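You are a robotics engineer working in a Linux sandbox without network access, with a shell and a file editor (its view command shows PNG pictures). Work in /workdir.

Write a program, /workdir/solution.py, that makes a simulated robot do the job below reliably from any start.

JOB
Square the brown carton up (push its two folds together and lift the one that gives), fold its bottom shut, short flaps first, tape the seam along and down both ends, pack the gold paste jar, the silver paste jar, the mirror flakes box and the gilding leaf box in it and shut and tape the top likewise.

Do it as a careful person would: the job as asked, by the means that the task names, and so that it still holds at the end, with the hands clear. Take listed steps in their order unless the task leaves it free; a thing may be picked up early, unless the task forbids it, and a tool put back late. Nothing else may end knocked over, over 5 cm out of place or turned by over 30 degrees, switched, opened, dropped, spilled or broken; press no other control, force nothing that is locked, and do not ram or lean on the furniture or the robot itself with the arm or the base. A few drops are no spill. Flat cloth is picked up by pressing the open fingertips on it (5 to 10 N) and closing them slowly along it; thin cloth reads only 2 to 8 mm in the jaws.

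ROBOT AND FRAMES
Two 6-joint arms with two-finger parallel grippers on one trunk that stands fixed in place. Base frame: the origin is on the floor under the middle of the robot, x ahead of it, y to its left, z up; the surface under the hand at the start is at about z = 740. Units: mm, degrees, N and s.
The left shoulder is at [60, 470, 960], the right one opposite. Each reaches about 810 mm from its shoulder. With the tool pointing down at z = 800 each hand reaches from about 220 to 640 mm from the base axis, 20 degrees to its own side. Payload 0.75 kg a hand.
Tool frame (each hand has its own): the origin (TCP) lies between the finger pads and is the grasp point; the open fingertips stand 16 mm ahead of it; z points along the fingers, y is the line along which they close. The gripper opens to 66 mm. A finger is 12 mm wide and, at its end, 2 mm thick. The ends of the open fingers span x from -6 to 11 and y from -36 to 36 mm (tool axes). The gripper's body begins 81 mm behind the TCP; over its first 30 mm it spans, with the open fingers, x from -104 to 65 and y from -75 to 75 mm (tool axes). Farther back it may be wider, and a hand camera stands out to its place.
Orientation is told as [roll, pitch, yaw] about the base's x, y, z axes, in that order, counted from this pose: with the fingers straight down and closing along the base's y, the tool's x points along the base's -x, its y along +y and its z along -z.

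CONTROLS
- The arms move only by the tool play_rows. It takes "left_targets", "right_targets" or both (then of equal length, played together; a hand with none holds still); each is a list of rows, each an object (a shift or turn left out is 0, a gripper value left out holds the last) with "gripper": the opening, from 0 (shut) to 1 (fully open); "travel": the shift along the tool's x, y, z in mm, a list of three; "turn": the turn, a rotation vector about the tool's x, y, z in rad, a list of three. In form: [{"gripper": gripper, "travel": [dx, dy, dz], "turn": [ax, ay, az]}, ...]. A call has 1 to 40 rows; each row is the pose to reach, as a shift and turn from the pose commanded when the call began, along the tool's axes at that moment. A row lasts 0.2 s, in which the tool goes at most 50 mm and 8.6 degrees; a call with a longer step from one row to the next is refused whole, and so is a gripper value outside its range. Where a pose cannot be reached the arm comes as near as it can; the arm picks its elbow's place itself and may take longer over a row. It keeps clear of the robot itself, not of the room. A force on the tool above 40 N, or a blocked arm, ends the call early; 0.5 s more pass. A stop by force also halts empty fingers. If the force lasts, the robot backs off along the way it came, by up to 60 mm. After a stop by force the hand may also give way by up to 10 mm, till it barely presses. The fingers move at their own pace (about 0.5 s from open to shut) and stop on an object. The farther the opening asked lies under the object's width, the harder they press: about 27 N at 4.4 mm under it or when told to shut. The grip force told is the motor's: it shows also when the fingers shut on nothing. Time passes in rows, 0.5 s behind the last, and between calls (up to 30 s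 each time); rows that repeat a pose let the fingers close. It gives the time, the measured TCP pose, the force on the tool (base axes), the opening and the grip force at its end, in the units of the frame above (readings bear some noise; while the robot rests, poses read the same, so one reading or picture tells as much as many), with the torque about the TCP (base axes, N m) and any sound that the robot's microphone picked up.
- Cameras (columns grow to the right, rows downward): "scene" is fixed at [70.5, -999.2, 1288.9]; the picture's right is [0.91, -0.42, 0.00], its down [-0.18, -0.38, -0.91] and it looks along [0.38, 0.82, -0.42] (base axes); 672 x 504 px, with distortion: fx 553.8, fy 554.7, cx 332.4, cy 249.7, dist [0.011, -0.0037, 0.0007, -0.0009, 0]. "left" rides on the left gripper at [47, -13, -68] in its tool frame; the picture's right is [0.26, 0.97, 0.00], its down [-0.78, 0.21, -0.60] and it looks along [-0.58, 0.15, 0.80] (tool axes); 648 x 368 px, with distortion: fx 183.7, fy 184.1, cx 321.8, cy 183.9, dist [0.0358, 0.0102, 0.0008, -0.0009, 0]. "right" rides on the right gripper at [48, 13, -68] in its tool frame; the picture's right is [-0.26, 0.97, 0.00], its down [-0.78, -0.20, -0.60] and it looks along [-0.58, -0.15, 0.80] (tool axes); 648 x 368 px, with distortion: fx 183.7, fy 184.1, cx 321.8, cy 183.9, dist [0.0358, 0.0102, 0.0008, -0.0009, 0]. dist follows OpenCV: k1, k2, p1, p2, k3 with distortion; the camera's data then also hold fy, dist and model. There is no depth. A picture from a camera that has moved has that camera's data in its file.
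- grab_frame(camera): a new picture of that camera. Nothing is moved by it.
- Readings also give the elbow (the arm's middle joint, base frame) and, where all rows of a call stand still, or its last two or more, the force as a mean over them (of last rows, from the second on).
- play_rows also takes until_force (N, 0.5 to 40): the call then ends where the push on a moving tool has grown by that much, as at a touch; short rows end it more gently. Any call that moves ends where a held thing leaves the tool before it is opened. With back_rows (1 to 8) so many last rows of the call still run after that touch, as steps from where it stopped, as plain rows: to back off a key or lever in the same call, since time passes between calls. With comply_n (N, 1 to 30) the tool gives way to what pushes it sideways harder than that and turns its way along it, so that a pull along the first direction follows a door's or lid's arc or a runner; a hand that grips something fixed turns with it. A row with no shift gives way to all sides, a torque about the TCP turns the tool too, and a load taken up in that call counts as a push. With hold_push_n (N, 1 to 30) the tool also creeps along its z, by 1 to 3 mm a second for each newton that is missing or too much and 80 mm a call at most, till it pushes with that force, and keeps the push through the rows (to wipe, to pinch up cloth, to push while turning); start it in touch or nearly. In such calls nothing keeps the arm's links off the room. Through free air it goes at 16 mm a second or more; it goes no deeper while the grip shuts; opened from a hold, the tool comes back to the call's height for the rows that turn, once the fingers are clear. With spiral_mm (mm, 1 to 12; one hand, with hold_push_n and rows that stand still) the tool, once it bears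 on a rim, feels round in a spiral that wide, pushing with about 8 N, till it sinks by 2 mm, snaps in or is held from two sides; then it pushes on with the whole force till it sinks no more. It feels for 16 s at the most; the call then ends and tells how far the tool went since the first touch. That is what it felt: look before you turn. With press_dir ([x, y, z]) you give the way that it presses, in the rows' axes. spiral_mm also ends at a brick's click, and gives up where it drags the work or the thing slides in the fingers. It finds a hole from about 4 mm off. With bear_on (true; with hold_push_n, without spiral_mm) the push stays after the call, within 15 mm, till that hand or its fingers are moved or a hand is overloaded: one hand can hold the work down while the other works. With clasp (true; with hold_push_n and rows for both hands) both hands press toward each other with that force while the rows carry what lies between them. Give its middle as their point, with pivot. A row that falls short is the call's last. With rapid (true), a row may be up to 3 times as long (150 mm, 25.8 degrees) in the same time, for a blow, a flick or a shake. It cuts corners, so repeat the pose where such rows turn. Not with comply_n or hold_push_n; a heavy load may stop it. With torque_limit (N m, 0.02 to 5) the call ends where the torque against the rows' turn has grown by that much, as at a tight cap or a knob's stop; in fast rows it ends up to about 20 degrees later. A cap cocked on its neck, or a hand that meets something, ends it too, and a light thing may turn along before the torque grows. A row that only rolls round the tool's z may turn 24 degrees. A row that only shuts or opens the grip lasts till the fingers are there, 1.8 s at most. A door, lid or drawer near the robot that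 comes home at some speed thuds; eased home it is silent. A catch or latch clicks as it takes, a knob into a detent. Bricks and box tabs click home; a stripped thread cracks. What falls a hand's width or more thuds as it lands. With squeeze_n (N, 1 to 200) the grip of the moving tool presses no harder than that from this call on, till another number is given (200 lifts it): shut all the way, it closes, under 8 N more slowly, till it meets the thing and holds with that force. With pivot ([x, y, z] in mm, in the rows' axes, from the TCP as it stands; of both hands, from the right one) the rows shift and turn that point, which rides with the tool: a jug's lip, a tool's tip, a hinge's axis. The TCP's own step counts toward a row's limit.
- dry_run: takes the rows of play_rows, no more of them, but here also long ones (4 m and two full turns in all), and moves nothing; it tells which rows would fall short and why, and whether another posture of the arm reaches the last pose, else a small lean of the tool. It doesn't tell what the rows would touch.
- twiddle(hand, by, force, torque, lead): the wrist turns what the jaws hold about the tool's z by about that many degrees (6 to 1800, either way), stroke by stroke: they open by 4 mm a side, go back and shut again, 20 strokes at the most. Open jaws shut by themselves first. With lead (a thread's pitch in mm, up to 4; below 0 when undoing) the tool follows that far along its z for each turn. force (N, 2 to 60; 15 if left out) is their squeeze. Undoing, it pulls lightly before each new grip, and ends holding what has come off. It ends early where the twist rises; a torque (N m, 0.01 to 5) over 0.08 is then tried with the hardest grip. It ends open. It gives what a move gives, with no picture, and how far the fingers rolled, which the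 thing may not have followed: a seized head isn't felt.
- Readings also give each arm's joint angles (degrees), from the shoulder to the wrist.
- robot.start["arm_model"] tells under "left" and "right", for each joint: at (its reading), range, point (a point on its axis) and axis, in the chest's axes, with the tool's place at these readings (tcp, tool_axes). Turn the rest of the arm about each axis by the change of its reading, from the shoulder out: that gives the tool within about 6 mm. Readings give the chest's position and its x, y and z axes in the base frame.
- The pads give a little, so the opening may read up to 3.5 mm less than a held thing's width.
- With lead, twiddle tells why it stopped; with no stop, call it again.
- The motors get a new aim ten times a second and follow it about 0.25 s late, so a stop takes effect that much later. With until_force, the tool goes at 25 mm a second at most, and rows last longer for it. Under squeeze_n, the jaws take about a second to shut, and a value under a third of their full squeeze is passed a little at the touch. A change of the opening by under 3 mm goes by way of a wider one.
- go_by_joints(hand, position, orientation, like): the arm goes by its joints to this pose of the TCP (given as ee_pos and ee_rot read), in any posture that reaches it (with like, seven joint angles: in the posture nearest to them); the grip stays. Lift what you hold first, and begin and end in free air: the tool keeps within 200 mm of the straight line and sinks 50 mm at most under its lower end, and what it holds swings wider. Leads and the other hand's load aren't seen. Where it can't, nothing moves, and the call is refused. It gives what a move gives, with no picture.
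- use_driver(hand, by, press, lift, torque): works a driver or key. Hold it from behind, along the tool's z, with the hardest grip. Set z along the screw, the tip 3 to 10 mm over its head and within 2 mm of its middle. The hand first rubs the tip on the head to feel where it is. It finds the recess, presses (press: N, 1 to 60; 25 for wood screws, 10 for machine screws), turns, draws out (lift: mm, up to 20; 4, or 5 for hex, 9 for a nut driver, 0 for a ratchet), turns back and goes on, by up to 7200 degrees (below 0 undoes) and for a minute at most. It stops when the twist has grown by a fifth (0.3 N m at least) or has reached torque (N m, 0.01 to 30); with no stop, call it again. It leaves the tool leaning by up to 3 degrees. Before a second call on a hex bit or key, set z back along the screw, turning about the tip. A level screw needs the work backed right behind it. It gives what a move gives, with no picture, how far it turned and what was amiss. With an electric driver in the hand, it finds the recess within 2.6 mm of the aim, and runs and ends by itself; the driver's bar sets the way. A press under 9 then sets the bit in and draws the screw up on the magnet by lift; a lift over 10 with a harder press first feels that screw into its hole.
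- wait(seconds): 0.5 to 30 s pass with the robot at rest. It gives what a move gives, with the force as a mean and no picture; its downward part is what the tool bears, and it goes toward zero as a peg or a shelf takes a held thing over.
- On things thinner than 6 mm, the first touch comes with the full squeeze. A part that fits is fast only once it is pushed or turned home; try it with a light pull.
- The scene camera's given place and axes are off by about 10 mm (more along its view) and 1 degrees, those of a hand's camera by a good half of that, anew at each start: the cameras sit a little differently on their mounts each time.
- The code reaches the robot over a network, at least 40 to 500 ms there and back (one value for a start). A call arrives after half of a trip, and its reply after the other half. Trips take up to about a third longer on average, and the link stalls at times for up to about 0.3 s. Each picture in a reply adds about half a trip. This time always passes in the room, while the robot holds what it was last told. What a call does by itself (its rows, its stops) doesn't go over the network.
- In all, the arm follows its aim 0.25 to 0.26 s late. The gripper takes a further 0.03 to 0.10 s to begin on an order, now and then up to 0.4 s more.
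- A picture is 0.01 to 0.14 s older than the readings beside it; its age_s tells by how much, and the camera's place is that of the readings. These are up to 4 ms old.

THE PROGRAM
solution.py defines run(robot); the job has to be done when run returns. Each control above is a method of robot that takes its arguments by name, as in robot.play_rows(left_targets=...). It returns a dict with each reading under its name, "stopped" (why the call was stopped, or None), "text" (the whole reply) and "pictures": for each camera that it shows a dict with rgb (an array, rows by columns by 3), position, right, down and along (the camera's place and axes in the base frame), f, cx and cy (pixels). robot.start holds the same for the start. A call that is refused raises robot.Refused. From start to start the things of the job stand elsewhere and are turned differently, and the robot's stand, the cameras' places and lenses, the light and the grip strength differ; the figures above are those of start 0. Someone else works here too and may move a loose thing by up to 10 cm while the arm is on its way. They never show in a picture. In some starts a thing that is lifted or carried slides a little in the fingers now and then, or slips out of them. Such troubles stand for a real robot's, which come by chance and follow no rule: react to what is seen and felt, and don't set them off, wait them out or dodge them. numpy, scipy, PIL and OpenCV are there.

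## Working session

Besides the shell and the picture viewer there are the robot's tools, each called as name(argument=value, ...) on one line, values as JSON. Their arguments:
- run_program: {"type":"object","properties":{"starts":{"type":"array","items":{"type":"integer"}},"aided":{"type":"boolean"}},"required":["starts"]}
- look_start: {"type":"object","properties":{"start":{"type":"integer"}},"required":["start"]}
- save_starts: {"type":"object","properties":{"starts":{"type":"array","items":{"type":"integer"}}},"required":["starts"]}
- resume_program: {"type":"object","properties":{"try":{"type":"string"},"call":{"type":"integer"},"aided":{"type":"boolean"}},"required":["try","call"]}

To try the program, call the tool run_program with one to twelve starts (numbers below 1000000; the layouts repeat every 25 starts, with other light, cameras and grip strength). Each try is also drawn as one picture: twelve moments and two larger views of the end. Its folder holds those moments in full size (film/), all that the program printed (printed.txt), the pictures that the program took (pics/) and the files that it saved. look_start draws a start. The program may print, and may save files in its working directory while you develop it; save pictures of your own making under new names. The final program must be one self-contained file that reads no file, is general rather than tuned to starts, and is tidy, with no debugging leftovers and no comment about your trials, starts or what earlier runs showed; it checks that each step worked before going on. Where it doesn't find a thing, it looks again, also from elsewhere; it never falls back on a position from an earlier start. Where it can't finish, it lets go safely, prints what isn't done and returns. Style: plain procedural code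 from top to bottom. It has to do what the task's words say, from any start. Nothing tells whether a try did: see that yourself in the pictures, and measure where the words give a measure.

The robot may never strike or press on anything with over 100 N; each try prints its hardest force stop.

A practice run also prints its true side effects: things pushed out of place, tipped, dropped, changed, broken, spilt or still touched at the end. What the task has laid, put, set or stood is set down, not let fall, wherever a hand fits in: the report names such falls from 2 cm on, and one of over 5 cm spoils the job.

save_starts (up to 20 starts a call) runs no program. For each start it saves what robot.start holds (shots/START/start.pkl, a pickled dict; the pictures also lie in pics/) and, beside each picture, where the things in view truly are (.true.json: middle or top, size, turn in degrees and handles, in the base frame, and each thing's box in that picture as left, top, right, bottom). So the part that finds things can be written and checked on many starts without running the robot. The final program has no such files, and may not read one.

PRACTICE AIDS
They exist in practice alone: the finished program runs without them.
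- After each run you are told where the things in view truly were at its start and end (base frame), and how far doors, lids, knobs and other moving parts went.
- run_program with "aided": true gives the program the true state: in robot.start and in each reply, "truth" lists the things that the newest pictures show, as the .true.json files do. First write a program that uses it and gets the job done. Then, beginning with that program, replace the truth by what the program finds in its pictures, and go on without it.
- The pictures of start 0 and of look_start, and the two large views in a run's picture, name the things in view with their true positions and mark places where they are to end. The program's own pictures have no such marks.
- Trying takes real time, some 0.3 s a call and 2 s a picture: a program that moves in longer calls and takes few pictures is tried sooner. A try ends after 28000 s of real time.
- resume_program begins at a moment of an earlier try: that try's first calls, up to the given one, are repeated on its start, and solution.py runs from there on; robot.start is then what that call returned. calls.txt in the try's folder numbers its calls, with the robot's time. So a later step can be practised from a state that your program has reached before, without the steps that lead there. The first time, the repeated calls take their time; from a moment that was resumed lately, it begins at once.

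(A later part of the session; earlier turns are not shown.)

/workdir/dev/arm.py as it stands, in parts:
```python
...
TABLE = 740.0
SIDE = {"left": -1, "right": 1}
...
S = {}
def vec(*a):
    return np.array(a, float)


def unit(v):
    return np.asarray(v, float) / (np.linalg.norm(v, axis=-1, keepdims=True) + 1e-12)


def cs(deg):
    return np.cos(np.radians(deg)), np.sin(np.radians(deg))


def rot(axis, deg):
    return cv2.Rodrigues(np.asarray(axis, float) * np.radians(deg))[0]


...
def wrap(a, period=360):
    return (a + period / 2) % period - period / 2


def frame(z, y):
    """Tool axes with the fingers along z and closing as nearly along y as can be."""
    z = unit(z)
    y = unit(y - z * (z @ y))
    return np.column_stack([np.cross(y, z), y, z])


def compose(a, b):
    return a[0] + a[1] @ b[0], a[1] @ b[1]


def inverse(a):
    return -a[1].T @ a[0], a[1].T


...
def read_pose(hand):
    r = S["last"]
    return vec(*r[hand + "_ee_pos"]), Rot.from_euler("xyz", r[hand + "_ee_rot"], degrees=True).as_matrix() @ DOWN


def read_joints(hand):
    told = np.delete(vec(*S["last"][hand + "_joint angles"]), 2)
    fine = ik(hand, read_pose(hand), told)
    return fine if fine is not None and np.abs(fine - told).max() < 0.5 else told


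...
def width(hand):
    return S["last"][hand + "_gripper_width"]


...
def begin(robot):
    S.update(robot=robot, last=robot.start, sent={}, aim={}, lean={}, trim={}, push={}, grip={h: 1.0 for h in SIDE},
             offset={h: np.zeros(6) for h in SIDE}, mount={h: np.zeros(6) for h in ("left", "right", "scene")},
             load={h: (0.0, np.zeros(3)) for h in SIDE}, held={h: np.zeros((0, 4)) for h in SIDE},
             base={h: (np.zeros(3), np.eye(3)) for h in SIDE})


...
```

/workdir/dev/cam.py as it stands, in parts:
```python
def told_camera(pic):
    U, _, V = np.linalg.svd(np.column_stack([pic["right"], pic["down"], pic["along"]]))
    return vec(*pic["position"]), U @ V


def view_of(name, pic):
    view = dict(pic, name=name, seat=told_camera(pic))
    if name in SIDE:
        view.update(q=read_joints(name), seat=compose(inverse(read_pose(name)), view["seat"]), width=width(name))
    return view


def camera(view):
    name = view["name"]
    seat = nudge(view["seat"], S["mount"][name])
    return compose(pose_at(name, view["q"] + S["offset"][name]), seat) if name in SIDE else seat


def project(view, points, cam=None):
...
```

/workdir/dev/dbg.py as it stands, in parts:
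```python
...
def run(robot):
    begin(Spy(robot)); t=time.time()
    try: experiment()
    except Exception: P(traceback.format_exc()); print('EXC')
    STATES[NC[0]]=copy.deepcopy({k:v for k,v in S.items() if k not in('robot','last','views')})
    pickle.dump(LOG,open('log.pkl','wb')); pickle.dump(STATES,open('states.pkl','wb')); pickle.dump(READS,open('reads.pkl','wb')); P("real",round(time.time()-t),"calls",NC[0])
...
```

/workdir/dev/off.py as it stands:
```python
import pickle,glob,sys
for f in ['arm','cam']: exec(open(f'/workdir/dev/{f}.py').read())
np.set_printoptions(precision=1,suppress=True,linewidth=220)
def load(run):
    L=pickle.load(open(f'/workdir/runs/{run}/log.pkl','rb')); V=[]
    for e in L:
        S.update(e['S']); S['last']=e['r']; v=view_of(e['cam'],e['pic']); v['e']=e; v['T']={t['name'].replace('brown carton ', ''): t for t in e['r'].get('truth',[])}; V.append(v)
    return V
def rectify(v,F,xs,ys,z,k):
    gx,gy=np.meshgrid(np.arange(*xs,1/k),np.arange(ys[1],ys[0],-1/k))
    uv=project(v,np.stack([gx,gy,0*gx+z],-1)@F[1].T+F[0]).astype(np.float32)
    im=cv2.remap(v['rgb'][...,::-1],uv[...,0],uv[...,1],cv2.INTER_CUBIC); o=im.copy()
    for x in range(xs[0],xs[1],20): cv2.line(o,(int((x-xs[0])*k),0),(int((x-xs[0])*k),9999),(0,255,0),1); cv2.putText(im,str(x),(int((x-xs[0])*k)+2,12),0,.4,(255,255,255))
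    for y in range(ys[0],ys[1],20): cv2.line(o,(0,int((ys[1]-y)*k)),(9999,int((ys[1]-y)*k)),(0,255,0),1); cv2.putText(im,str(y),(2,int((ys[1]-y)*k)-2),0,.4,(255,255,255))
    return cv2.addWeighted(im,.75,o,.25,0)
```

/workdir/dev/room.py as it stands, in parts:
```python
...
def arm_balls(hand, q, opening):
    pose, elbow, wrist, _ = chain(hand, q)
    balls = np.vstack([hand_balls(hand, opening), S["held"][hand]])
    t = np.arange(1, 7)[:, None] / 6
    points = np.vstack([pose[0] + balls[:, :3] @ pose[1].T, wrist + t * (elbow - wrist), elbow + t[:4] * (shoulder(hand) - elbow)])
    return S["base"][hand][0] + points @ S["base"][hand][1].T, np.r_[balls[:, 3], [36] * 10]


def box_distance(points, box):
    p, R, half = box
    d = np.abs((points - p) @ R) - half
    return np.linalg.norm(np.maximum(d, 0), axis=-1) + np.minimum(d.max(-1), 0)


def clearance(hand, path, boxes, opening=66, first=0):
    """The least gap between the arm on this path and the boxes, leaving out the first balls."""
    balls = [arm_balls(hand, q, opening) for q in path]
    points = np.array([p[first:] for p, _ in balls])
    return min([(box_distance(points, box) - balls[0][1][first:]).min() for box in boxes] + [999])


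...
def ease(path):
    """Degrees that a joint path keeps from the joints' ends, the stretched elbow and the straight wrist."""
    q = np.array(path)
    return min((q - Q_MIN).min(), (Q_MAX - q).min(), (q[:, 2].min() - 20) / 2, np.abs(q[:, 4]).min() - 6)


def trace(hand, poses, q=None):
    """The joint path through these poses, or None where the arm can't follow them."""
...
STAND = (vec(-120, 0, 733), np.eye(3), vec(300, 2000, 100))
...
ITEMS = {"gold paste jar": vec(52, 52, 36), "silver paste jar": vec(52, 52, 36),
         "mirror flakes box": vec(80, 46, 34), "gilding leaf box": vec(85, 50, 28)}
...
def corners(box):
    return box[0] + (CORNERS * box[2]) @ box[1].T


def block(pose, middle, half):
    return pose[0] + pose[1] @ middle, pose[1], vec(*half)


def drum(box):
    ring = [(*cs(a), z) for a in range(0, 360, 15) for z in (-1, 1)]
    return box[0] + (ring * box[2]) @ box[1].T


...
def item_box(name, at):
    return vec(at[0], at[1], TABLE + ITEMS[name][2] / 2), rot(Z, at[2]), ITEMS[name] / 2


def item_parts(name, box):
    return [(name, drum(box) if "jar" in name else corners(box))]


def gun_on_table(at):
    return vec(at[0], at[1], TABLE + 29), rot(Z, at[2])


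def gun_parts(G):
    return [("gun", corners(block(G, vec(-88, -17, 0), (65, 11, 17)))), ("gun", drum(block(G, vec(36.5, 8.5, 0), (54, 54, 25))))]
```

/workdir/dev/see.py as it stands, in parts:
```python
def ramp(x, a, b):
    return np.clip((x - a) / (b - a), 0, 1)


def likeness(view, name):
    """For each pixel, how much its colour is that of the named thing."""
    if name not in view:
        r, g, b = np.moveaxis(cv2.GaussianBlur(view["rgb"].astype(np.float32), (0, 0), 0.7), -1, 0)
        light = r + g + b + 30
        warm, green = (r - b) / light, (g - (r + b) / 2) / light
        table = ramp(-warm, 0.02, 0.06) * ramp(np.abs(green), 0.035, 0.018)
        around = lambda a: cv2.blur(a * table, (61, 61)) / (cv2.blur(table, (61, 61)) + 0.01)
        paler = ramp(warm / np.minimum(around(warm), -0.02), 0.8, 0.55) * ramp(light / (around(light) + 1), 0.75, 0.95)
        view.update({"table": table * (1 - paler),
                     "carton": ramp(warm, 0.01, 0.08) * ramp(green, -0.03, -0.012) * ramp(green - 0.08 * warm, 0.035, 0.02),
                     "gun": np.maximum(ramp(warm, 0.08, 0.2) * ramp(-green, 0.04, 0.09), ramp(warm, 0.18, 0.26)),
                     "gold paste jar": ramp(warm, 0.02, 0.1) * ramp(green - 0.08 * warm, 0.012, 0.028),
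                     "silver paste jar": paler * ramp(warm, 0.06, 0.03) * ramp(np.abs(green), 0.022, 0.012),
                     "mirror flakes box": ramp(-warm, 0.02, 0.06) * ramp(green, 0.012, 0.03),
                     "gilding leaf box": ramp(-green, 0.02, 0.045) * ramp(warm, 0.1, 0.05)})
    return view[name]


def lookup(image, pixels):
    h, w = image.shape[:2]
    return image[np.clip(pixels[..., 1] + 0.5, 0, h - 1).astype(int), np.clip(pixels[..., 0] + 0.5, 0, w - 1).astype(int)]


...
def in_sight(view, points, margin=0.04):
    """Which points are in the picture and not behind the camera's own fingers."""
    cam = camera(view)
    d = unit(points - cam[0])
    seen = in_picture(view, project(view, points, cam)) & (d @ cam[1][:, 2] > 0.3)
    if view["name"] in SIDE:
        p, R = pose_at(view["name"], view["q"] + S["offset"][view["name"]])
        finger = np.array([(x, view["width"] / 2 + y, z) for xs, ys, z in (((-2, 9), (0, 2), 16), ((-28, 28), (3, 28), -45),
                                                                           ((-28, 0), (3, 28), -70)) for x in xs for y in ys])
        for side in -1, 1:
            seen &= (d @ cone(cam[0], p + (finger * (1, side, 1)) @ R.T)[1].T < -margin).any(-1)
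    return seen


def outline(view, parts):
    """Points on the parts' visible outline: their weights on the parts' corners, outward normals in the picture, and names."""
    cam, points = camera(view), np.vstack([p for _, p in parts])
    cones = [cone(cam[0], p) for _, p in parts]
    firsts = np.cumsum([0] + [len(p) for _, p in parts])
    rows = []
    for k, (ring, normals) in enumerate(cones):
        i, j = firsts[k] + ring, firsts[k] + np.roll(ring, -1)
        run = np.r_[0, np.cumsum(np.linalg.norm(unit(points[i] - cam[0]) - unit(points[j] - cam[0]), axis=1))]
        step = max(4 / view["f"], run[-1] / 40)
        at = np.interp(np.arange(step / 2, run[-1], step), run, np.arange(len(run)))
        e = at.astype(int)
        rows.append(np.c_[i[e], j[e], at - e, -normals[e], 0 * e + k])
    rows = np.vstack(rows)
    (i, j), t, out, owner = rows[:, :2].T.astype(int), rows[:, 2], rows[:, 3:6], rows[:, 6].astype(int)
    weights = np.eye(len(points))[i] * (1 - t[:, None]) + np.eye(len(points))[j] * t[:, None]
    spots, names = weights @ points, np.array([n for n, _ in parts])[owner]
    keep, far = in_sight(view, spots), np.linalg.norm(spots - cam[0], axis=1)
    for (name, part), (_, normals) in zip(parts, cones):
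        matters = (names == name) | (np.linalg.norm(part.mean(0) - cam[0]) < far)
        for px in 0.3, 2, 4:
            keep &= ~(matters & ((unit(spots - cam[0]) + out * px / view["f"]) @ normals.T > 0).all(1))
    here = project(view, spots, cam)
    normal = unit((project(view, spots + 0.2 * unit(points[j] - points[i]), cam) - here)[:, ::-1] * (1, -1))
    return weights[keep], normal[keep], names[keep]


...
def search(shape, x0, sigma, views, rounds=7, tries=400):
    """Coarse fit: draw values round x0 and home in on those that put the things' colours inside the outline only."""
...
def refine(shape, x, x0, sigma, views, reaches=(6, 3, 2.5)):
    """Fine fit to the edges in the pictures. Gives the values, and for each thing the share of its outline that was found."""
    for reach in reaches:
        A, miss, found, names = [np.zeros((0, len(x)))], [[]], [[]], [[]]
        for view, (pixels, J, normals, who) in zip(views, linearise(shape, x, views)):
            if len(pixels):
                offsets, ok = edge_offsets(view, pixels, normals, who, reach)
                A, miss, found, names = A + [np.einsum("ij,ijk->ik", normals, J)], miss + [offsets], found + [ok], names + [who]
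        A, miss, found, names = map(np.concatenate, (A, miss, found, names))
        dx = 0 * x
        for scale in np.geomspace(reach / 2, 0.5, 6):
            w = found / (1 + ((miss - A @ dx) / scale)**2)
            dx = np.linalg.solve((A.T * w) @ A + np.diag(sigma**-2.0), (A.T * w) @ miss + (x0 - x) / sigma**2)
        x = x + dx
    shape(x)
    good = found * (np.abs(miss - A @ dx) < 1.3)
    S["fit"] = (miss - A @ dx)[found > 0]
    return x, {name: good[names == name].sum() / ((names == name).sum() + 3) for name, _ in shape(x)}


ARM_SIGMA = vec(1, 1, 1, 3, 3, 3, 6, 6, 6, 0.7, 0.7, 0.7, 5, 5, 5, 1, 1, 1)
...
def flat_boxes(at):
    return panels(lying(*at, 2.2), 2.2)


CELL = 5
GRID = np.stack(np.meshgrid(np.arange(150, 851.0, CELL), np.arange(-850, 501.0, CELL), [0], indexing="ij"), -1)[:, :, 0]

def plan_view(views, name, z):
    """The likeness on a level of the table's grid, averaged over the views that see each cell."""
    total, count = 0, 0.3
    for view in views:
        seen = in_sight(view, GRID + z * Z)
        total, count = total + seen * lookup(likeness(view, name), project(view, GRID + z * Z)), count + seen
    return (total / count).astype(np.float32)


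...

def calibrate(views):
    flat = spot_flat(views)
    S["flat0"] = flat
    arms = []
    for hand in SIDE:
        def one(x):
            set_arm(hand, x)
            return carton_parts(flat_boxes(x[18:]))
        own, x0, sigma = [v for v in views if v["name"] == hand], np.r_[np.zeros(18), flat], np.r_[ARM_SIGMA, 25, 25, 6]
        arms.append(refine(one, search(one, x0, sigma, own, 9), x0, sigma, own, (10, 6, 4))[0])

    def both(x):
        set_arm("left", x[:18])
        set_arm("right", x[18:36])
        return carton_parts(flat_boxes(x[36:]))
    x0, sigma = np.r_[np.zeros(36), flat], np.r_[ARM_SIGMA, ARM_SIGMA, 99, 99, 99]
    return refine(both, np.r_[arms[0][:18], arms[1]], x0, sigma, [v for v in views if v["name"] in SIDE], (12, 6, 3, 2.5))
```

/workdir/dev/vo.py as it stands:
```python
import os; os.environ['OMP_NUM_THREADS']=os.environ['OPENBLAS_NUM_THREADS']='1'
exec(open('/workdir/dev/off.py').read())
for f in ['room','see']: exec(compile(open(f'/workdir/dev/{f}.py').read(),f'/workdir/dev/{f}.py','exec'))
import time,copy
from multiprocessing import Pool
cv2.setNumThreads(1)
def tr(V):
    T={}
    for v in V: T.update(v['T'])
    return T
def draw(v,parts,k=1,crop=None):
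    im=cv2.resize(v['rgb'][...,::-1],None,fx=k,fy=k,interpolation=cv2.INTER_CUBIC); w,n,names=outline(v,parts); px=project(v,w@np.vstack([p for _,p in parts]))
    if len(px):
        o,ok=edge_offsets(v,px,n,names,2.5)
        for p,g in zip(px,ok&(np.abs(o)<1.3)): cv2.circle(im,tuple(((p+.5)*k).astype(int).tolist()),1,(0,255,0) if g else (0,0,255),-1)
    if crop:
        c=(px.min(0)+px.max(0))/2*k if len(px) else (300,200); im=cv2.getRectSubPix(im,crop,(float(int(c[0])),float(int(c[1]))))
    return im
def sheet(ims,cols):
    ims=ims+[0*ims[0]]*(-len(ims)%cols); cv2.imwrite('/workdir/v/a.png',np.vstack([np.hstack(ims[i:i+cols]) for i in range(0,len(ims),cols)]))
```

View /workdir/v/a.png

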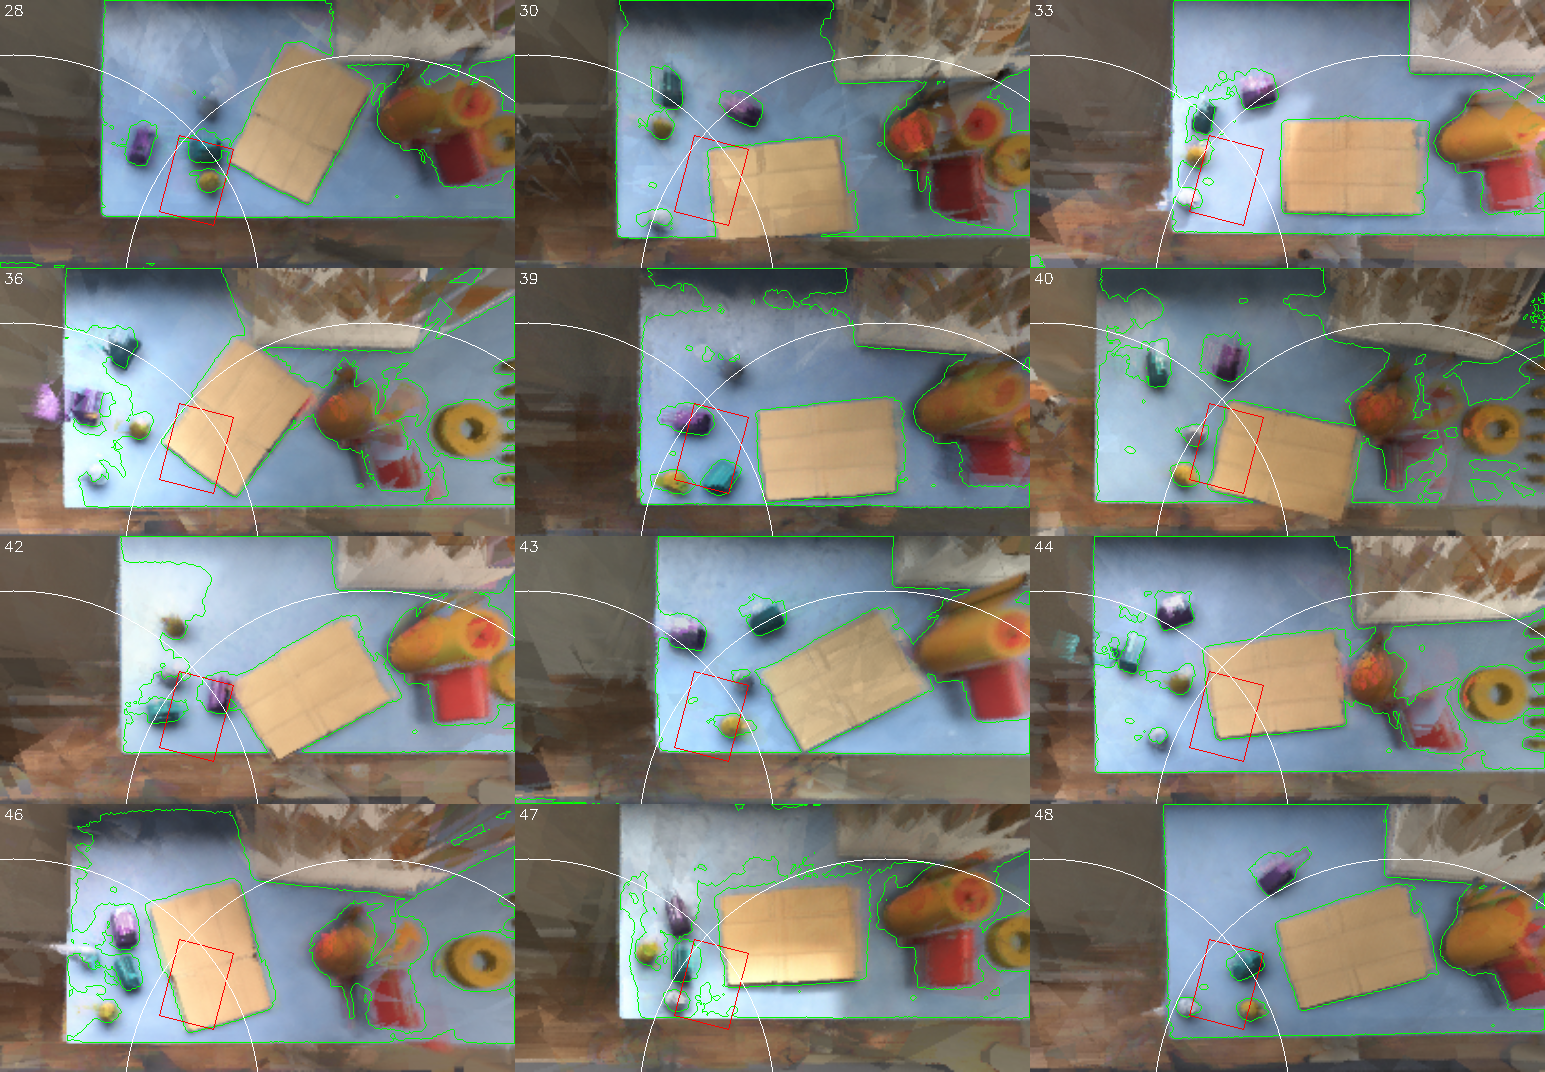

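```bash
cd /workdir/dev; python3 - <<'E'
s=open('cam.py').read()
s=s.replace('''    view = dict(pic, name=name, seat=told_camera(pic))
    if name in SIDE:
        view.update(q=read_joints(name), seat=compose(inverse(read_pose(name)), view["seat"]), width=width(name))
''','''    view = dict(pic, name=name, seat=told_camera(pic), arms={h: (read_joints(h), width(h)) for h in SIDE})
    if name in SIDE:
        view["seat"] = compose(inverse(read_pose(name)), view["seat"])
        view["q"], view["width"] = view["arms"].pop(name)
''')
open('cam.py','w').write(s)
s=open('see.py').read()
a=s.index('def likeness(view'); b=s.index('def lookup')
s=s[:a]+'''def likeness(view, name):
    """For each pixel, how much its colour is that of the named thing. A thing's name with "+" also takes its glare."""
    if "table" not in view:
        r, g, b = np.moveaxis(cv2.GaussianBlur(view["rgb"].astype(np.float32), (0, 0), 0.7), -1, 0)
        light = r + g + b + 30
        warm, green, burnt = (r - b) / light, (g - (r + b) / 2) / light, ramp(np.maximum(r, b), 240, 250)
        table = ramp(-warm, 0.02, 0.06) * np.maximum(ramp(np.abs(green), 0.035, 0.018), burnt)
        around = lambda a: cv2.blur(a * table, (61, 61)) / (cv2.blur(table, (61, 61)) + 0.01)
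        paler = ramp(warm / np.minimum(around(warm), -0.02), 0.8, 0.55) * ramp(light / (around(light) + 1), 0.75, 0.95)
        view.update({"table": np.maximum(table, burnt * ramp(warm, 0.02, 0)),
                     "carton": ramp(warm, 0.01, 0.08) * ramp(green, -0.03, -0.012) * np.maximum(ramp(green - 0.08 * warm, 0.035, 0.02), burnt),
                     "handle": ramp(warm, 0.08, 0.2) * ramp(-green, 0.04, 0.09),
                     "roll": ramp(warm, 0.1, 0.24),
                     "gold paste jar": ramp(warm, 0.02, 0.1) * ramp(green - 0.08 * warm, 0.012, 0.028),
                     "silver paste jar": paler * ramp(warm, 0.06, 0.03) * ramp(np.abs(green), 0.022, 0.012),
                     "mirror flakes box": ramp(-warm, 0.02, 0.06) * ramp(green - 0.02 * burnt, 0.012, 0.03),
                     "gilding leaf box": ramp(-green, 0.02, 0.045) * ramp(warm, 0.1, 0.05), "glare": paler})
    if name not in view:
        view[name] = np.maximum(view[name[:-1]], view["glare"] * (1 - view["carton"] * ("gold" not in name)))
    return view[name]


'''+s[b:]
s=s.replace('''.any(-1)
    return seen
''','''.any(-1)
    if "balls" not in view:
        balls = [arm_balls(h, q + S["offset"][h], opening) for h, (q, opening) in view["arms"].items()]
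        view["balls"] = [np.concatenate(b) for b in zip(*balls)]
    centres, radii = view["balls"][0] - cam[0], view["balls"][1] + 4
    ahead = np.clip(d @ centres.T, 0, np.linalg.norm(points - cam[0], axis=-1, keepdims=True))
    return seen & ((centres**2).sum(1) - 2 * ahead * (d @ centres.T) + ahead**2 > radii**2).all(-1)
''').replace("not behind the camera's own fingers.","not behind fingers or arms.")
a=s.index('def plan_view'); b=s.index('def calibrate')
s=s[:a]+'''def plan_view(views, name, z, cells=GRID):
    """The likeness on a level over the table, averaged over the views that see each cell; near, steep views count most."""
    total, count, points = 0, 0.02, cells + (TABLE + z) * Z
    for view in views:
        d = camera(view)[0] - points
        weight = in_sight(view, points) * np.maximum(unit(d)[..., 2], 0)**3
        total, count = total + weight * lookup(likeness(view, name), project(view, points)), count + weight
    return (total / count).astype(np.float32)


def best_match(terms, yaws, bias=0):
    """Where and how turned the stamps (functions of x and y) add up highest over their maps."""
    span = np.arange(-62, 63) * CELL
    x, y = np.meshgrid(span, span, indexing="ij")
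    found = []
    for yaw in yaws:
        c, s = cs(yaw)
        kernels = [(m, stamp(c * x + s * y, c * y - s * x).astype(np.float32)) for m, stamp in terms]
        score = bias + sum(cv2.filter2D(m, -1, k / k.sum(), borderType=cv2.BORDER_CONSTANT) for m, k in kernels)
        found.append((score.max(), *GRID.reshape(-1, 3)[score.argmax(), :2], yaw))
    return vec(*max(found)[1:])


def oblong(x0, y0, a, b, rim=0):
    """A stamp: a rectangle, or the rim round it."""
    def inside(x, y):
        out = np.maximum(np.abs(x - x0) - a, np.abs(y - y0) - b)
        return (out > 5) & (out < 5 + rim) if rim else out < 0
    return inside


def spot_flat(views):
    brown, blue = plan_view(views, "carton", 8), plan_view(views, "table", 0)
    return best_match([(brown - blue, oblong(70, 0, 170, 116)), (blue, oblong(70, 0, 170, 116, 35))], range(-180, 0, 6))


def right_way_round(flat, views):
    """The flat's outline is the same after a half turn; the dark slots between its upper flaps are not."""
    ways = [flat, np.r_[flat[:2] + 140 * vec(*cs(flat[2])), wrap(flat[2] + 180)]]
    dark = [0, 0]
    for k, (x, y, yaw) in enumerate(ways):
        points = vec(x, y, TABLE + 10) + np.array([[(u, v, 0) for u in range(28, 53)] for v in (-100, -80, -60, 60, 80, 100)]) @ rot(Z, yaw).T
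        for view in views:
            red = lookup(view["rgb"], project(view, points))[..., 0] + 9.0
            dark[k] += (in_sight(view, points).all(1) * (1 - red.min(1) / np.median(red, 1))).sum()
    return ways[int(np.argmax(dark))]


def fit_item(name, at, views, reach=12):
    """An item's place and turn from a guess, and the share of its outline that bears this out."""
    others = [("other", item_points(n, a)) for n, a in S["items"].items() if n != name]
    shape = lambda x: [(name + "+", item_points(name, x, "silver" in name))] + others
    sigma = vec(reach, reach, 14)
    at, share = refine(shape, search(shape, at, sigma, views, 4, 200), at, 2 * sigma, views, (4, 2.5))
    return at, share[name + "+"]


def spot_item(name, views):
    a, b, high = ITEMS[name] / (2, 2, 1)
    own = plan_view(views, name, high if "silver" in name else 0.6 * high)
    taken = S["carton"] + [item_box(n, at) for n, at in S["items"].items() if n != name]
    bias = -1.0 * ((S["room"] < 15) | (plan_gap(GRID, taken) < 15))
    terms = [(2 * own - plan_view(views, "table", high), oblong(0, 0, a - 4, b - 4)), (-own, oblong(0, 0, a, b, 20))]
    return fit_item(name, best_match(terms, range(0, 180, 15 if "box" in name else 180), bias), views)


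def fit_gun(at, views):
    shape, sigma = lambda x: gun_parts(gun_on_table(x)), vec(12, 12, 6)
    at, share = refine(shape, search(shape, at, sigma, views, 4, 200), at, 2 * sigma, views, (4, 2.5))
    return at, share["handle"]


def spot_gun(views):
    red = plan_view(views, "handle", 35)
    terms = [(2 * red, oblong(-88, -17, 65, 11)), (red, oblong(36, 8, 25, 25)), (plan_view(views, "roll", 35), oblong(36, 8, 45, 45))]
    return fit_gun(best_match(terms, range(-180, 180, 8), -1.0 * (S["room"] < 50)), views)


def map_table(views):
    """For each cell, how far it is inside the table's edge."""
    blue = cv2.morphologyEx(np.uint8(plan_view(views, "table", 0) > 0.6), cv2.MORPH_OPEN, np.ones((3, 3)))
    _, labels, stats, _ = cv2.connectedComponentsWithStats(blue * np.uint8(GRID[..., 0] > 185))
    cells = np.argwhere((stats[labels, 4] > 500) & (labels > 0))[:, ::-1].astype(np.int32)
    return CELL * cv2.distanceTransform(cv2.fillConvexPoly(0 * blue, cv2.convexHull(cells), 1), cv2.DIST_L2, 5)


def map_clutter(views, known):
    """Boxes round whatever else stands on the table."""
    other = (plan_view(views, "carton", 0) > 0.5) & (plan_view(views, "table", 0) < 0.1) & (S["room"] > 15) & (plan_gap(GRID, known) > 25)
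    _, _, stats, _ = cv2.connectedComponentsWithStats(cv2.morphologyEx(np.uint8(other), cv2.MORPH_OPEN, np.ones((5, 5))))
    return [((GRID[i, j] + GRID[i + a - 1, j + b - 1]) / 2 + TABLE * Z, np.eye(3), vec(a, b, max(a, b)) * CELL / 2)
            for j, i, b, a, area in stats[1:] if area > 100]


'''+s[b:]
s=s.replace('''    flat = spot_flat(views)
    S["flat0"] = flat
    arms = []
''','''    """Find how the arms and cameras truly sit, and where the flat carton lies, from its outline in all views."""
    flat = spot_flat(views)
    arms = []
''')
a=s.index('    x0, sigma = np.r_[np.zeros(36), flat]')
s=s[:a]+'''    x, sigma, near = np.r_[arms[0][:18], arms[1]], np.r_[ARM_SIGMA, ARM_SIGMA, 99, 99, 99], [v for v in views if v["name"] in SIDE]
    for reaches in (12, 6, 3), (5, 3, 2.5):
        x[36:] = right_way_round(x[36:], near)
        x, share = refine(both, x, np.r_[np.zeros(36), x[36:]], sigma, near, reaches)
    return x[36:], share["carton"]
'''
s=s.replace('''    return weights[keep], normal[keep], names[keep]''','''    keep &= names != "other"
    return weights[keep], normal[keep], names[keep]''')
s=s.replace('''    S["fit"] = (miss - A @ dx)[found > 0]\n''','')
open('see.py','w').write(s)
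s=open('room.py').read()
a=s.index('def item_parts'); b=s.index('def gun_on_table')
s=s[:a]+'''def item_points(name, at, top_only=False):
    points = (drum if "jar" in name else corners)(item_box(name, at))
    return points[1::2] if top_only else points


'''+s[b:]
s=s.replace('[("gun", corners(block(G, vec(-88, -17, 0), (65, 11, 17)))), ("gun", drum(block(G, vec(36.5, 8.5, 0), (54, 54, 25))))]','[("handle", corners(gun_boxes(G)[0])), ("roll", drum(gun_boxes(G)[1]))]')
s=s.replace('def gun_parts','''def gun_boxes(G):
    return [block(G, vec(-88, -17, 0), (65, 11, 17)), block(G, vec(36.5, 8.5, 0), (54, 54, 25)), block(G, vec(110, -40, 0), (44, 24, 29))]


def plan_gap(points, boxes):
    """How far points are from the boxes, seen from above."""
    gaps = [np.full(points.shape[:-1], 999.0)]
    for box in boxes:
        (x, y), size, yaw = cv2.minAreaRect(corners(box)[:, :2].astype(np.float32))
        gaps.append(box_distance(points, (vec(x, y, 0), rot(Z, yaw), vec(*size, 9999) / 2)))
    return np.min(gaps, 0)


def gun_parts''')
open('room.py','w').write(s)
s=open('off.py').read()
s=s.replace("S.update(e['S']);","S.setdefault('held',{h:np.zeros((0,4)) for h in SIDE}); S.update(e['S']);")
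open('off.py','w').write(s)
E
cat > t6.py <<'E'
exec(open('/workdir/dev/vo.py').read())
def job(run):
    V=load(run); T=tr(V); t=time.time(); flat,sh=calibrate(V); H=V[:16]; tt=lambda n:vec(*T[n]['centre'][:2],T[n]['yaw'])
    s=f"{run[-2:]} {time.time()-t:.0f}s {(flat-tt('brown carton')).round()}"
    S['carton']=flat_boxes(flat); S['items']={}; S['room']=map_table(H)
    for n in sorted(ITEMS,key=lambda n:'silver' in n):
        at,sh=spot_item(n,H); S['items'][n]=at; e=at-tt(n); e[2]=wrap(e[2],180)*('box' in n); s+=f" {n[:3]}{e.round().astype(int)}{sh:.2f}"
    at,sh=spot_gun(H); s+=f" gun{(at-tt('red tape gun')).round()}{sh:.2f}"
    cl=map_clutter(H,S['carton']+gun_boxes(gun_on_table(at))+[item_box(*i) for i in S['items'].items()])
    g=GRID[S['room']>0]; s+=f" {time.time()-t:.0f}s\n    edge {g[:,0].min()} {g[:,1].max()} "+' '.join(f'{(b[0]-b[2])[:2].astype(int)}-{(b[0]+b[2])[:2].astype(int)}' for b in cl)
    print(s,flush=True); return run,dict(flat=flat,gun=at,clutter=cl,**{k:copy.deepcopy(S[k]) for k in('offset','mount','base','items','room')})
pickle.dump(dict(Pool(2).map(job,[p.split('/')[-1] for p in sorted(glob.glob('/workdir/runs/043*'))],1)),open('/workdir/v/w43.pkl','wb'))
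E
python3 t6.py
```

```text
30 5s [-3. -1. -0.] gol[0 4 0]0.60 mir[-1  3 -1]0.74 gil[-1  0  0]0.81 sil[-2  5  0]0.43 gun[-2. -2.  2.]0.50 11s
    edge 225.0 235.0 [ 682 -462]-[ 802 -347]
28 5s [ 2. -3. -0.] gol[2 0 0]0.59 mir[2 1 0]0.67 gil[0 4 0]0.71 sil[  96 -635    0]0.19 gun[-1. -4.  1.]0.60 12s
    edge 280.0 240.0 [ 732 -502]-[ 812 -387]
33 4s [ 6. -4. -1.] gol[ 9 -3  0]0.59 mir[ 9 -4 -1]0.80 gil[ 9 -6 -1]0.95 sil[ 328 -619    0]0.31 gun[ 2. -6.  0.]0.67 10s
    edge 230.0 140.0 [ 452 -757]-[ 517 -697] [ 707 -592]-[ 777 -527]
36 4s [-6.  1.  0.] gol[-7  5  0]0.38 mir[-6  6  1]0.57 gil[-10   4   1]0.49 sil[-8  5  0]0.63 gun[-6.  0.  1.]0.54 11s
    edge 225.0 330.0 [ 362 -817]-[ 502 -672] [ 647 -617]-[ 852 -162]
39 4s [-4. -6. -0.] gol[-3  4  0]0.42 mir[-4  3  0]0.51 gil[-4  2  1]0.53 sil[-3 -6  0]0.62 gun[-4. -9.  1.]0.57 11s
    edge 225.0 190.0 [ 647 -572]-[ 782 -407]
40 4s [ 2. -0. -0.] gol[4 1 0]0.70 mir[ 5  0 15]0.38 gil[ 4 -3  0]0.84 sil[4 0 0]0.91 gun[ 1. -1.  1.]0.58 11s
    edge 235.0 330.0 [ 362 -792]-[ 497 -632] [ 617 -782]-[ 832 -287]
42 4s [-0.  1. -0.] gol[-112 -763    0]0.14 mir[0 3 0]0.82 gil[0 1 0]0.91 sil[ 228 -460    0]0.41 gun[ 0. -1.  1.]0.63 11s
    edge 280.0 185.0 [ 422 -852]-[ 542 -807] [ 722 -812]-[ 772 -662] [ 722 -642]-[ 792 -547] [ 762 -502]-[ 827 -392]
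43 4s [ 3. -9. -0.] gol[ 0 -1  0]0.45 mir[ 5 -7 -1]0.85 gil[ 6 -2  0]0.58 sil[ 233 -433    0]0.45 gun[ -1. -10.   1.]0.77 11s
    edge 280.0 140.0 
44 4s [-0.  0.  0.] gol[-1  4  0]0.59 mir[-1  5  1]0.67 gil[-1  5  1]0.89 sil[-1  5  0]0.60 gun[0. 2. 0.]0.50 11s
    edge 230.0 335.0 [ 417 -712]-[ 502 -637] [ 622 -812]-[ 817 -352]
46 4s [ 1. -2.  0.] gol[0 2 0]0.47 mir[0 1 0]0.83 gil[0 1 0]0.83 sil[0 2 0]0.64 gun[ 1. -2.  0.]0.57 11s
    edge 230.0 330.0 [ 372 -822]-[ 507 -632] [ 627 -637]-[ 852 -172]
47 5s [ 7. -5. -0.] gol[ 9 -3  0]0.78 mir[ 8 -3  1]0.91 gil[-13   9  89]0.36 sil[ 8 -3  0]0.74 gun[ 7. -4. -0.]0.55 14s
    edge 290.0 225.0 [ 477 -852]-[ 557 -772] [ 707 -782]-[ 752 -507]
48 6s [11.  7.  1.] gol[6 5 0]0.70 mir[5 8 1]0.94 gil[ 9 12  2]0.92 sil[2 7 0]0.65 gun[17.  7.  1.]0.81 15s
    edge 235.0 145.0 [ 702 -532]-[ 782 -452]
```

```bash
cd /workdir/dev; python3 - <<'E'
s=open('see.py').read()
a=s.index('def best_match'); b=s.index('def oblong')
s=s[:a]+'''def matches(terms, yaws, bias=0, count=1):
    """The places and turns at which the stamps (functions of x and y) add up highest over their maps."""
    span = np.arange(-62, 63) * CELL
    x, y = np.meshgrid(span, span, indexing="ij")
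    scores, found = [], []
    for yaw in yaws:
        c, s = cs(yaw)
        kernels = [(m, stamp(c * x + s * y, c * y - s * x).astype(np.float32)) for m, stamp in terms]
        scores.append(bias + sum(cv2.filter2D(m, -1, k / k.sum(), borderType=cv2.BORDER_CONSTANT) for m, k in kernels))
    score, turn = np.max(scores, 0), np.argmax(scores, 0)
    for _ in range(count):
        cell = np.unravel_index(score.argmax(), score.shape)
        found.append(vec(*GRID[cell][:2], yaws[turn[cell]]))
        score[np.linalg.norm(GRID - GRID[cell], axis=-1) < 50] = -99
    return found


'''+s[b:]
s=s.replace("return best_match([(brown - blue, oblong(70, 0, 170, 116)), (blue, oblong(70, 0, 170, 116, 35))], range(-180, 0, 6))","return matches([(brown - blue, oblong(70, 0, 170, 116)), (blue, oblong(70, 0, 170, 116, 35))], range(-180, 0, 6))[0]")
a=s.index('    terms = [(2 * own'); b=s.index('def fit_gun')
s=s[:a]+'''    blue = plan_view(views, "table", high)
    terms = [(2 * own - blue, oblong(0, 0, a - 4, b - 4)), (blue - own, oblong(0, 0, a, b, 20))]
    guesses = matches(terms, range(0, 180, 15 if "box" in name else 180), bias, 1 if "box" in name else 3)
    if "box" in name:
        guesses = [guesses[0] + (0, 0, turn) for turn in (0, 45, 90, 135)]
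    return max((fit_item(name, at, views) for at in guesses), key=lambda fit: fit[1] + 0.5 * lookup(own, cell_of(fit[0])))


'''+s[b:]
s=s.replace("best_match(terms, range(-180, 180, 8), -1.0 * (S[\"room\"] < 50))","matches(terms, range(-180, 180, 8), -1.0 * (S[\"room\"] < 50))[0]")
s=s.replace('def plan_view','''def cell_of(points):
    return (points[..., 1::-1] - GRID[0, 0, 1::-1]) / CELL


def plan_view''')
a=s.index('def map_clutter'); b=s.index('def calibrate')
s=s[:a]+'''def map_clutter(views, known):
    """For each cell, how far it is from whatever else stands on the table."""
    other = (plan_view(views, "table", 0) < 0.12) & (S["room"] > 15) & (plan_gap(GRID, known) > 15)
    return CELL * cv2.distanceTransform(1 - cv2.morphologyEx(np.uint8(other), cv2.MORPH_OPEN, np.ones((6, 6))), cv2.DIST_L2, 5)


'''+s[b:]
open('see.py','w').write(s)
s=open('t6.py').read()
s=s.replace("""\\n    edge {g[:,0].min()} {g[:,1].max()} "+' '.join(f'{(b[0]-b[2])[:2].astype(int)}-{(b[0]+b[2])[:2].astype(int)}' for b in cl)""",'"')
s+='''
W=pickle.load(open('/workdir/v/w43.pkl','rb'))
sheet([np.uint8(np.dstack([(w['room']>0)*150,(plan_gap(GRID,flat_boxes(w['flat'])+gun_boxes(gun_on_table(w['gun']))+[item_box(*i) for i in w['items'].items()])<2)*200,(w['clutter']==0)*255]))[::-1,::-1] for w in W.values()],4)
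'''
open('t6.py','w').write(s)
E
python3 t6.py
```

```text
28 6s [ 2. -3. -0.] gol[2 0 0]0.59 mir[2 1 0]0.67 gil[0 4 0]0.71 sil[4 1 0]0.76 gun[-1. -4.  1.]0.60 16s
30 6s [-3. -1. -0.] gol[0 4 0]0.60 mir[-1  3  0]0.77 gil[-1  0  0]0.82 sil[-2  5  0]0.43 gun[-2. -2.  2.]0.50 16s
36 5s [-6.  1.  0.] gol[-7  5  0]0.38 mir[-11   8   2]0.56 gil[-10   5   2]0.51 sil[-8  5  0]0.63 gun[-6.  0.  1.]0.54 16s
33 6s [ 6. -4. -1.] gol[ 9 -3  0]0.60 mir[ 9 -4 -1]0.80 gil[ 9 -6 -1]0.95 sil[ 8 -1  0]0.65 gun[ 2. -6.  0.]0.67 18s
39 5s [-4. -6. -0.] gol[-3  4  0]0.42 mir[-4  3  0]0.52 gil[-4  1  1]0.53 sil[-3 -6  0]0.62 gun[-4. -9.  1.]0.57 15s
40 6s [ 2. -0. -0.] gol[4 1 0]0.70 mir[ 6 -1 -1]0.84 gil[ 4 -3  0]0.85 sil[4 0 0]0.91 gun[ 1. -1.  1.]0.58 15s
42 4s [-0.  1. -0.] gol[ -97 -763    0]0.19 mir[0 3 0]0.82 gil[0 1 0]0.91 sil[2 3 0]0.66 gun[ 0. -1.  1.]0.63 13s
43 4s [ 3. -9. -0.] gol[ 0 -1  0]0.45 mir[ 5 -7 -1]0.85 gil[ 6 -2  0]0.56 sil[ 4 -8  0]0.58 gun[ -1. -10.   1.]0.77 13s
44 5s [-0.  0.  0.] gol[-1  4  0]0.59 mir[-1  5  1]0.69 gil[-1  5  1]0.90 sil[-1  5  0]0.60 gun[0. 2. 0.]0.50 14s
46 6s [ 1. -2.  0.] gol[0 2 0]0.47 mir[0 1 0]0.83 gil[0 1 0]0.82 sil[0 2 0]0.64 gun[ 1. -2.  0.]0.57 15s
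47 5s [ 7. -5. -0.] gol[ 9 -3  0]0.78 mir[ 8 -3  1]0.91 gil[ 8 -4  0]0.82 sil[ 8 -3  0]0.74 gun[ 7. -4. -0.]0.55 15s
48 5s [11.  7.  1.] gol[6 5 0]0.70 mir[5 8 1]0.94 gil[10 13  2]0.93 sil[2 7 0]0.64 gun[17.  7.  1.]0.81 14s
```

View /workdir/v/a.png

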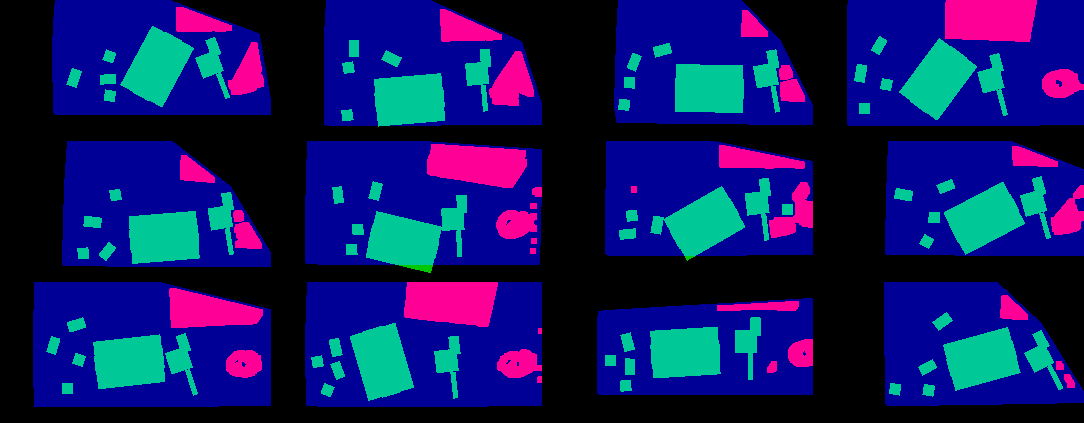

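```bash
cd /workdir/dev; python3 - <<'E'
s=open('see.py').read()
s=s.replace("terms = [(2 * own - blue, oblong(0, 0, a - 4, b - 4)), (blue - own, oblong(0, 0, a, b, 20))]","terms = [(2 * np.sqrt(own) - blue, oblong(0, 0, a - 4, b - 4)), (2 * blue - own, oblong(0, 0, a, b, 20))]").replace('1 if "box" in name else 3','1 if "box" in name else 4')
open('see.py','w').write(s)
E
python3 t6.py | cut -c1-50 | paste - - -
cat > p5.py <<'E'
exec(open('/workdir/dev/vo.py').read())
class R_: start={}
begin(R_)
def tip(p,R,off=(3.5,0,16)): return (p-R@vec(*off),R)
def fold_pose(hand, at, u, z):
    o, F = vec(at[0], at[1], TABLE), rot(Z, at[2]); c, s = cs(55)
    R = frame(-SIDE[hand]*F[:,0]*c - Z*s, SIDE[hand]*Z)
    return tip(o + u*F[:,0] + z*Z, R, (3.5, -2, 16) if hand=='left' else (3.5, 7.2, 16))
for yaw in(-120,-105,-90,-75,-60,-45):
  print('yaw',yaw)
  for x in(340,380,420,460,500):
    s=f'{x} '
    for y in range(60,-261,-40):
        at=vec(x,y,yaw); L=trace('left',[fold_pose('left',at,*k) for k in((-100,2),(-150,70),(-220,170))]); R=trace('right',[fold_pose('right',at,100+140*cs(a)[0],3+140*cs(a)[1]) for a in range(0,141,10)])
        s+=' %3s/%-3s'%tuple('%d'%min(ease(q),clearance(h,q,[STAND])) if q else '-' for h,q in(('left',L),('right',R)))
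    print(s)
E
python3 p5.py
```

```text
30 5s [-3. -1. -0.] gol[0 4 0]0.60 mir[-1  3  0]0.	28 5s [ 2. -3. -0.] gol[1 0 0]0.62 mir[2 1 0]0.67 	36 5s [-6.  1.  0.] gol[-7  5  0]0.38 mir[-11   8 
33 4s [ 6. -4. -1.] gol[ 9 -3  0]0.60 mir[ 9 -4 -1	40 5s [ 2. -0. -0.] gol[4 1 0]0.70 mir[ 6 -1 -1]0.	39 5s [-4. -6. -0.] gol[-3  4  0]0.42 mir[-4  3  0
43 5s [ 3. -9. -0.] gol[ 0 -1  0]0.45 mir[ 5 -7  0	42 4s [-0.  1. -0.] gol[-127   16    0]0.41 mir[0 	44 5s [-0.  0.  0.] gol[-1  3  0]0.60 mir[-1  5  1
46 5s [ 1. -2.  0.] gol[0 2 0]0.47 mir[0 1 0]0.83 	47 4s [ 7. -5. -0.] gol[ 9 -3  0]0.78 mir[ 8 -3  1	48 4s [11.  7.  1.] gol[6 5 0]0.70 mir[5 8 1]0.94 
yaw -120
340   26/-    24/-    20/-    16/-    11/-     4/-39 -11/-39   -/-39   -/-39
380   22/-    19/-    15/-    10/-     4/-2   -8/-2    -/-2    -/-2    -/-2 
420   16/-    12/-     8/-     2/10    -/11    -/11    -/13    -/15    -/18 
460    3/-     -/-     -/9     -/13    -/16    -/16    -/17    -/19    -/21 
500    -/5     -/8     -/11    -/15    -/19    -/20    -/21    -/22    -/25 
yaw -105
340   33/10   31/13   28/14   25/13   21/14   16/15   10/18    1/21    -/22 
380   29/13   27/16   24/18   21/18   16/18   11/19    3/21    -/24    -/27 
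420   25/16   22/19   19/22   15/22   10/22    4/23    -/25    -/27    -/30 
460   20/18   17/20   13/23    9/25    2/27    -/27    -/29    -/31    -/33 
500   13/11   10/19    5/24   -1/27    -/30    -/32    -/33    -/35    -/34 
yaw -90
340   23/24   21/26   19/25   19/25   19/26   20/27   18/29   12/32    3/35 
380   25/26   24/28   23/30   23/30   23/30   19/31   14/33    7/35    -/36 
420   29/20   28/26   27/31   23/34   19/34   15/35    8/35    0/34    -/32 
460   27/13   25/20   22/26   19/30   14/32    9/32    1/31    -/30    -/28 
500   23/0    20/13   17/19   13/24    8/27    0/27    -/26    -/25    -/24 
yaw -75
340    -/26    -/31    -/33    -/34    4/34    5/34    9/34   14/33    9/31 
380    -/21    -/27    -/29    8/30    8/30   10/30   14/29   12/28    4/27 
420   17/14   14/21   13/24   12/25   13/25   15/25   15/25    8/24    -/22 
460   19/2    17/14   16/18   16/19   18/19   16/19   10/19    1/18    -/16 
500   23/-    21/-2   21/11   20/12   16/12   11/12    3/12    -/10    -/8  
yaw -60
340    -/17    -/20    -/21    -/23    -/24    2/24    8/24   14/23    8/22 
380    -/10    -/13    -/15    -/17   -1/18    3/18    9/18   13/17    5/16 
420    -/0     -/4     -/7    -1/9     1/10    6/11   12/11   10/10    -/8  
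460    -/-     -/-     -/-8    3/-3    6/0    10/0    13/0     5/-1    -/-4 
500    9/-     7/-     6/-     8/-    11/-    15/-     8/-     -/-     -/-  
yaw -45
340    -/-     -/-1    -/4     -/7   -13/9   -13/11  -13/11  -13/12  -13/11 
380    -/-     -/-     -/-     -/-9    7/-2    8/0     8/1     8/1     -/0  
420    -/-     -/-     -/-     3/-     8/-    13/-    15/-     7/-     -/-  
460    -/-     -/-     -/-     3/-     8/-    14/-    11/-     2/-     -/-  
500    -/-     -/-     0/-     4/-    10/-    14/-     7/-     -/-     -/-  
```

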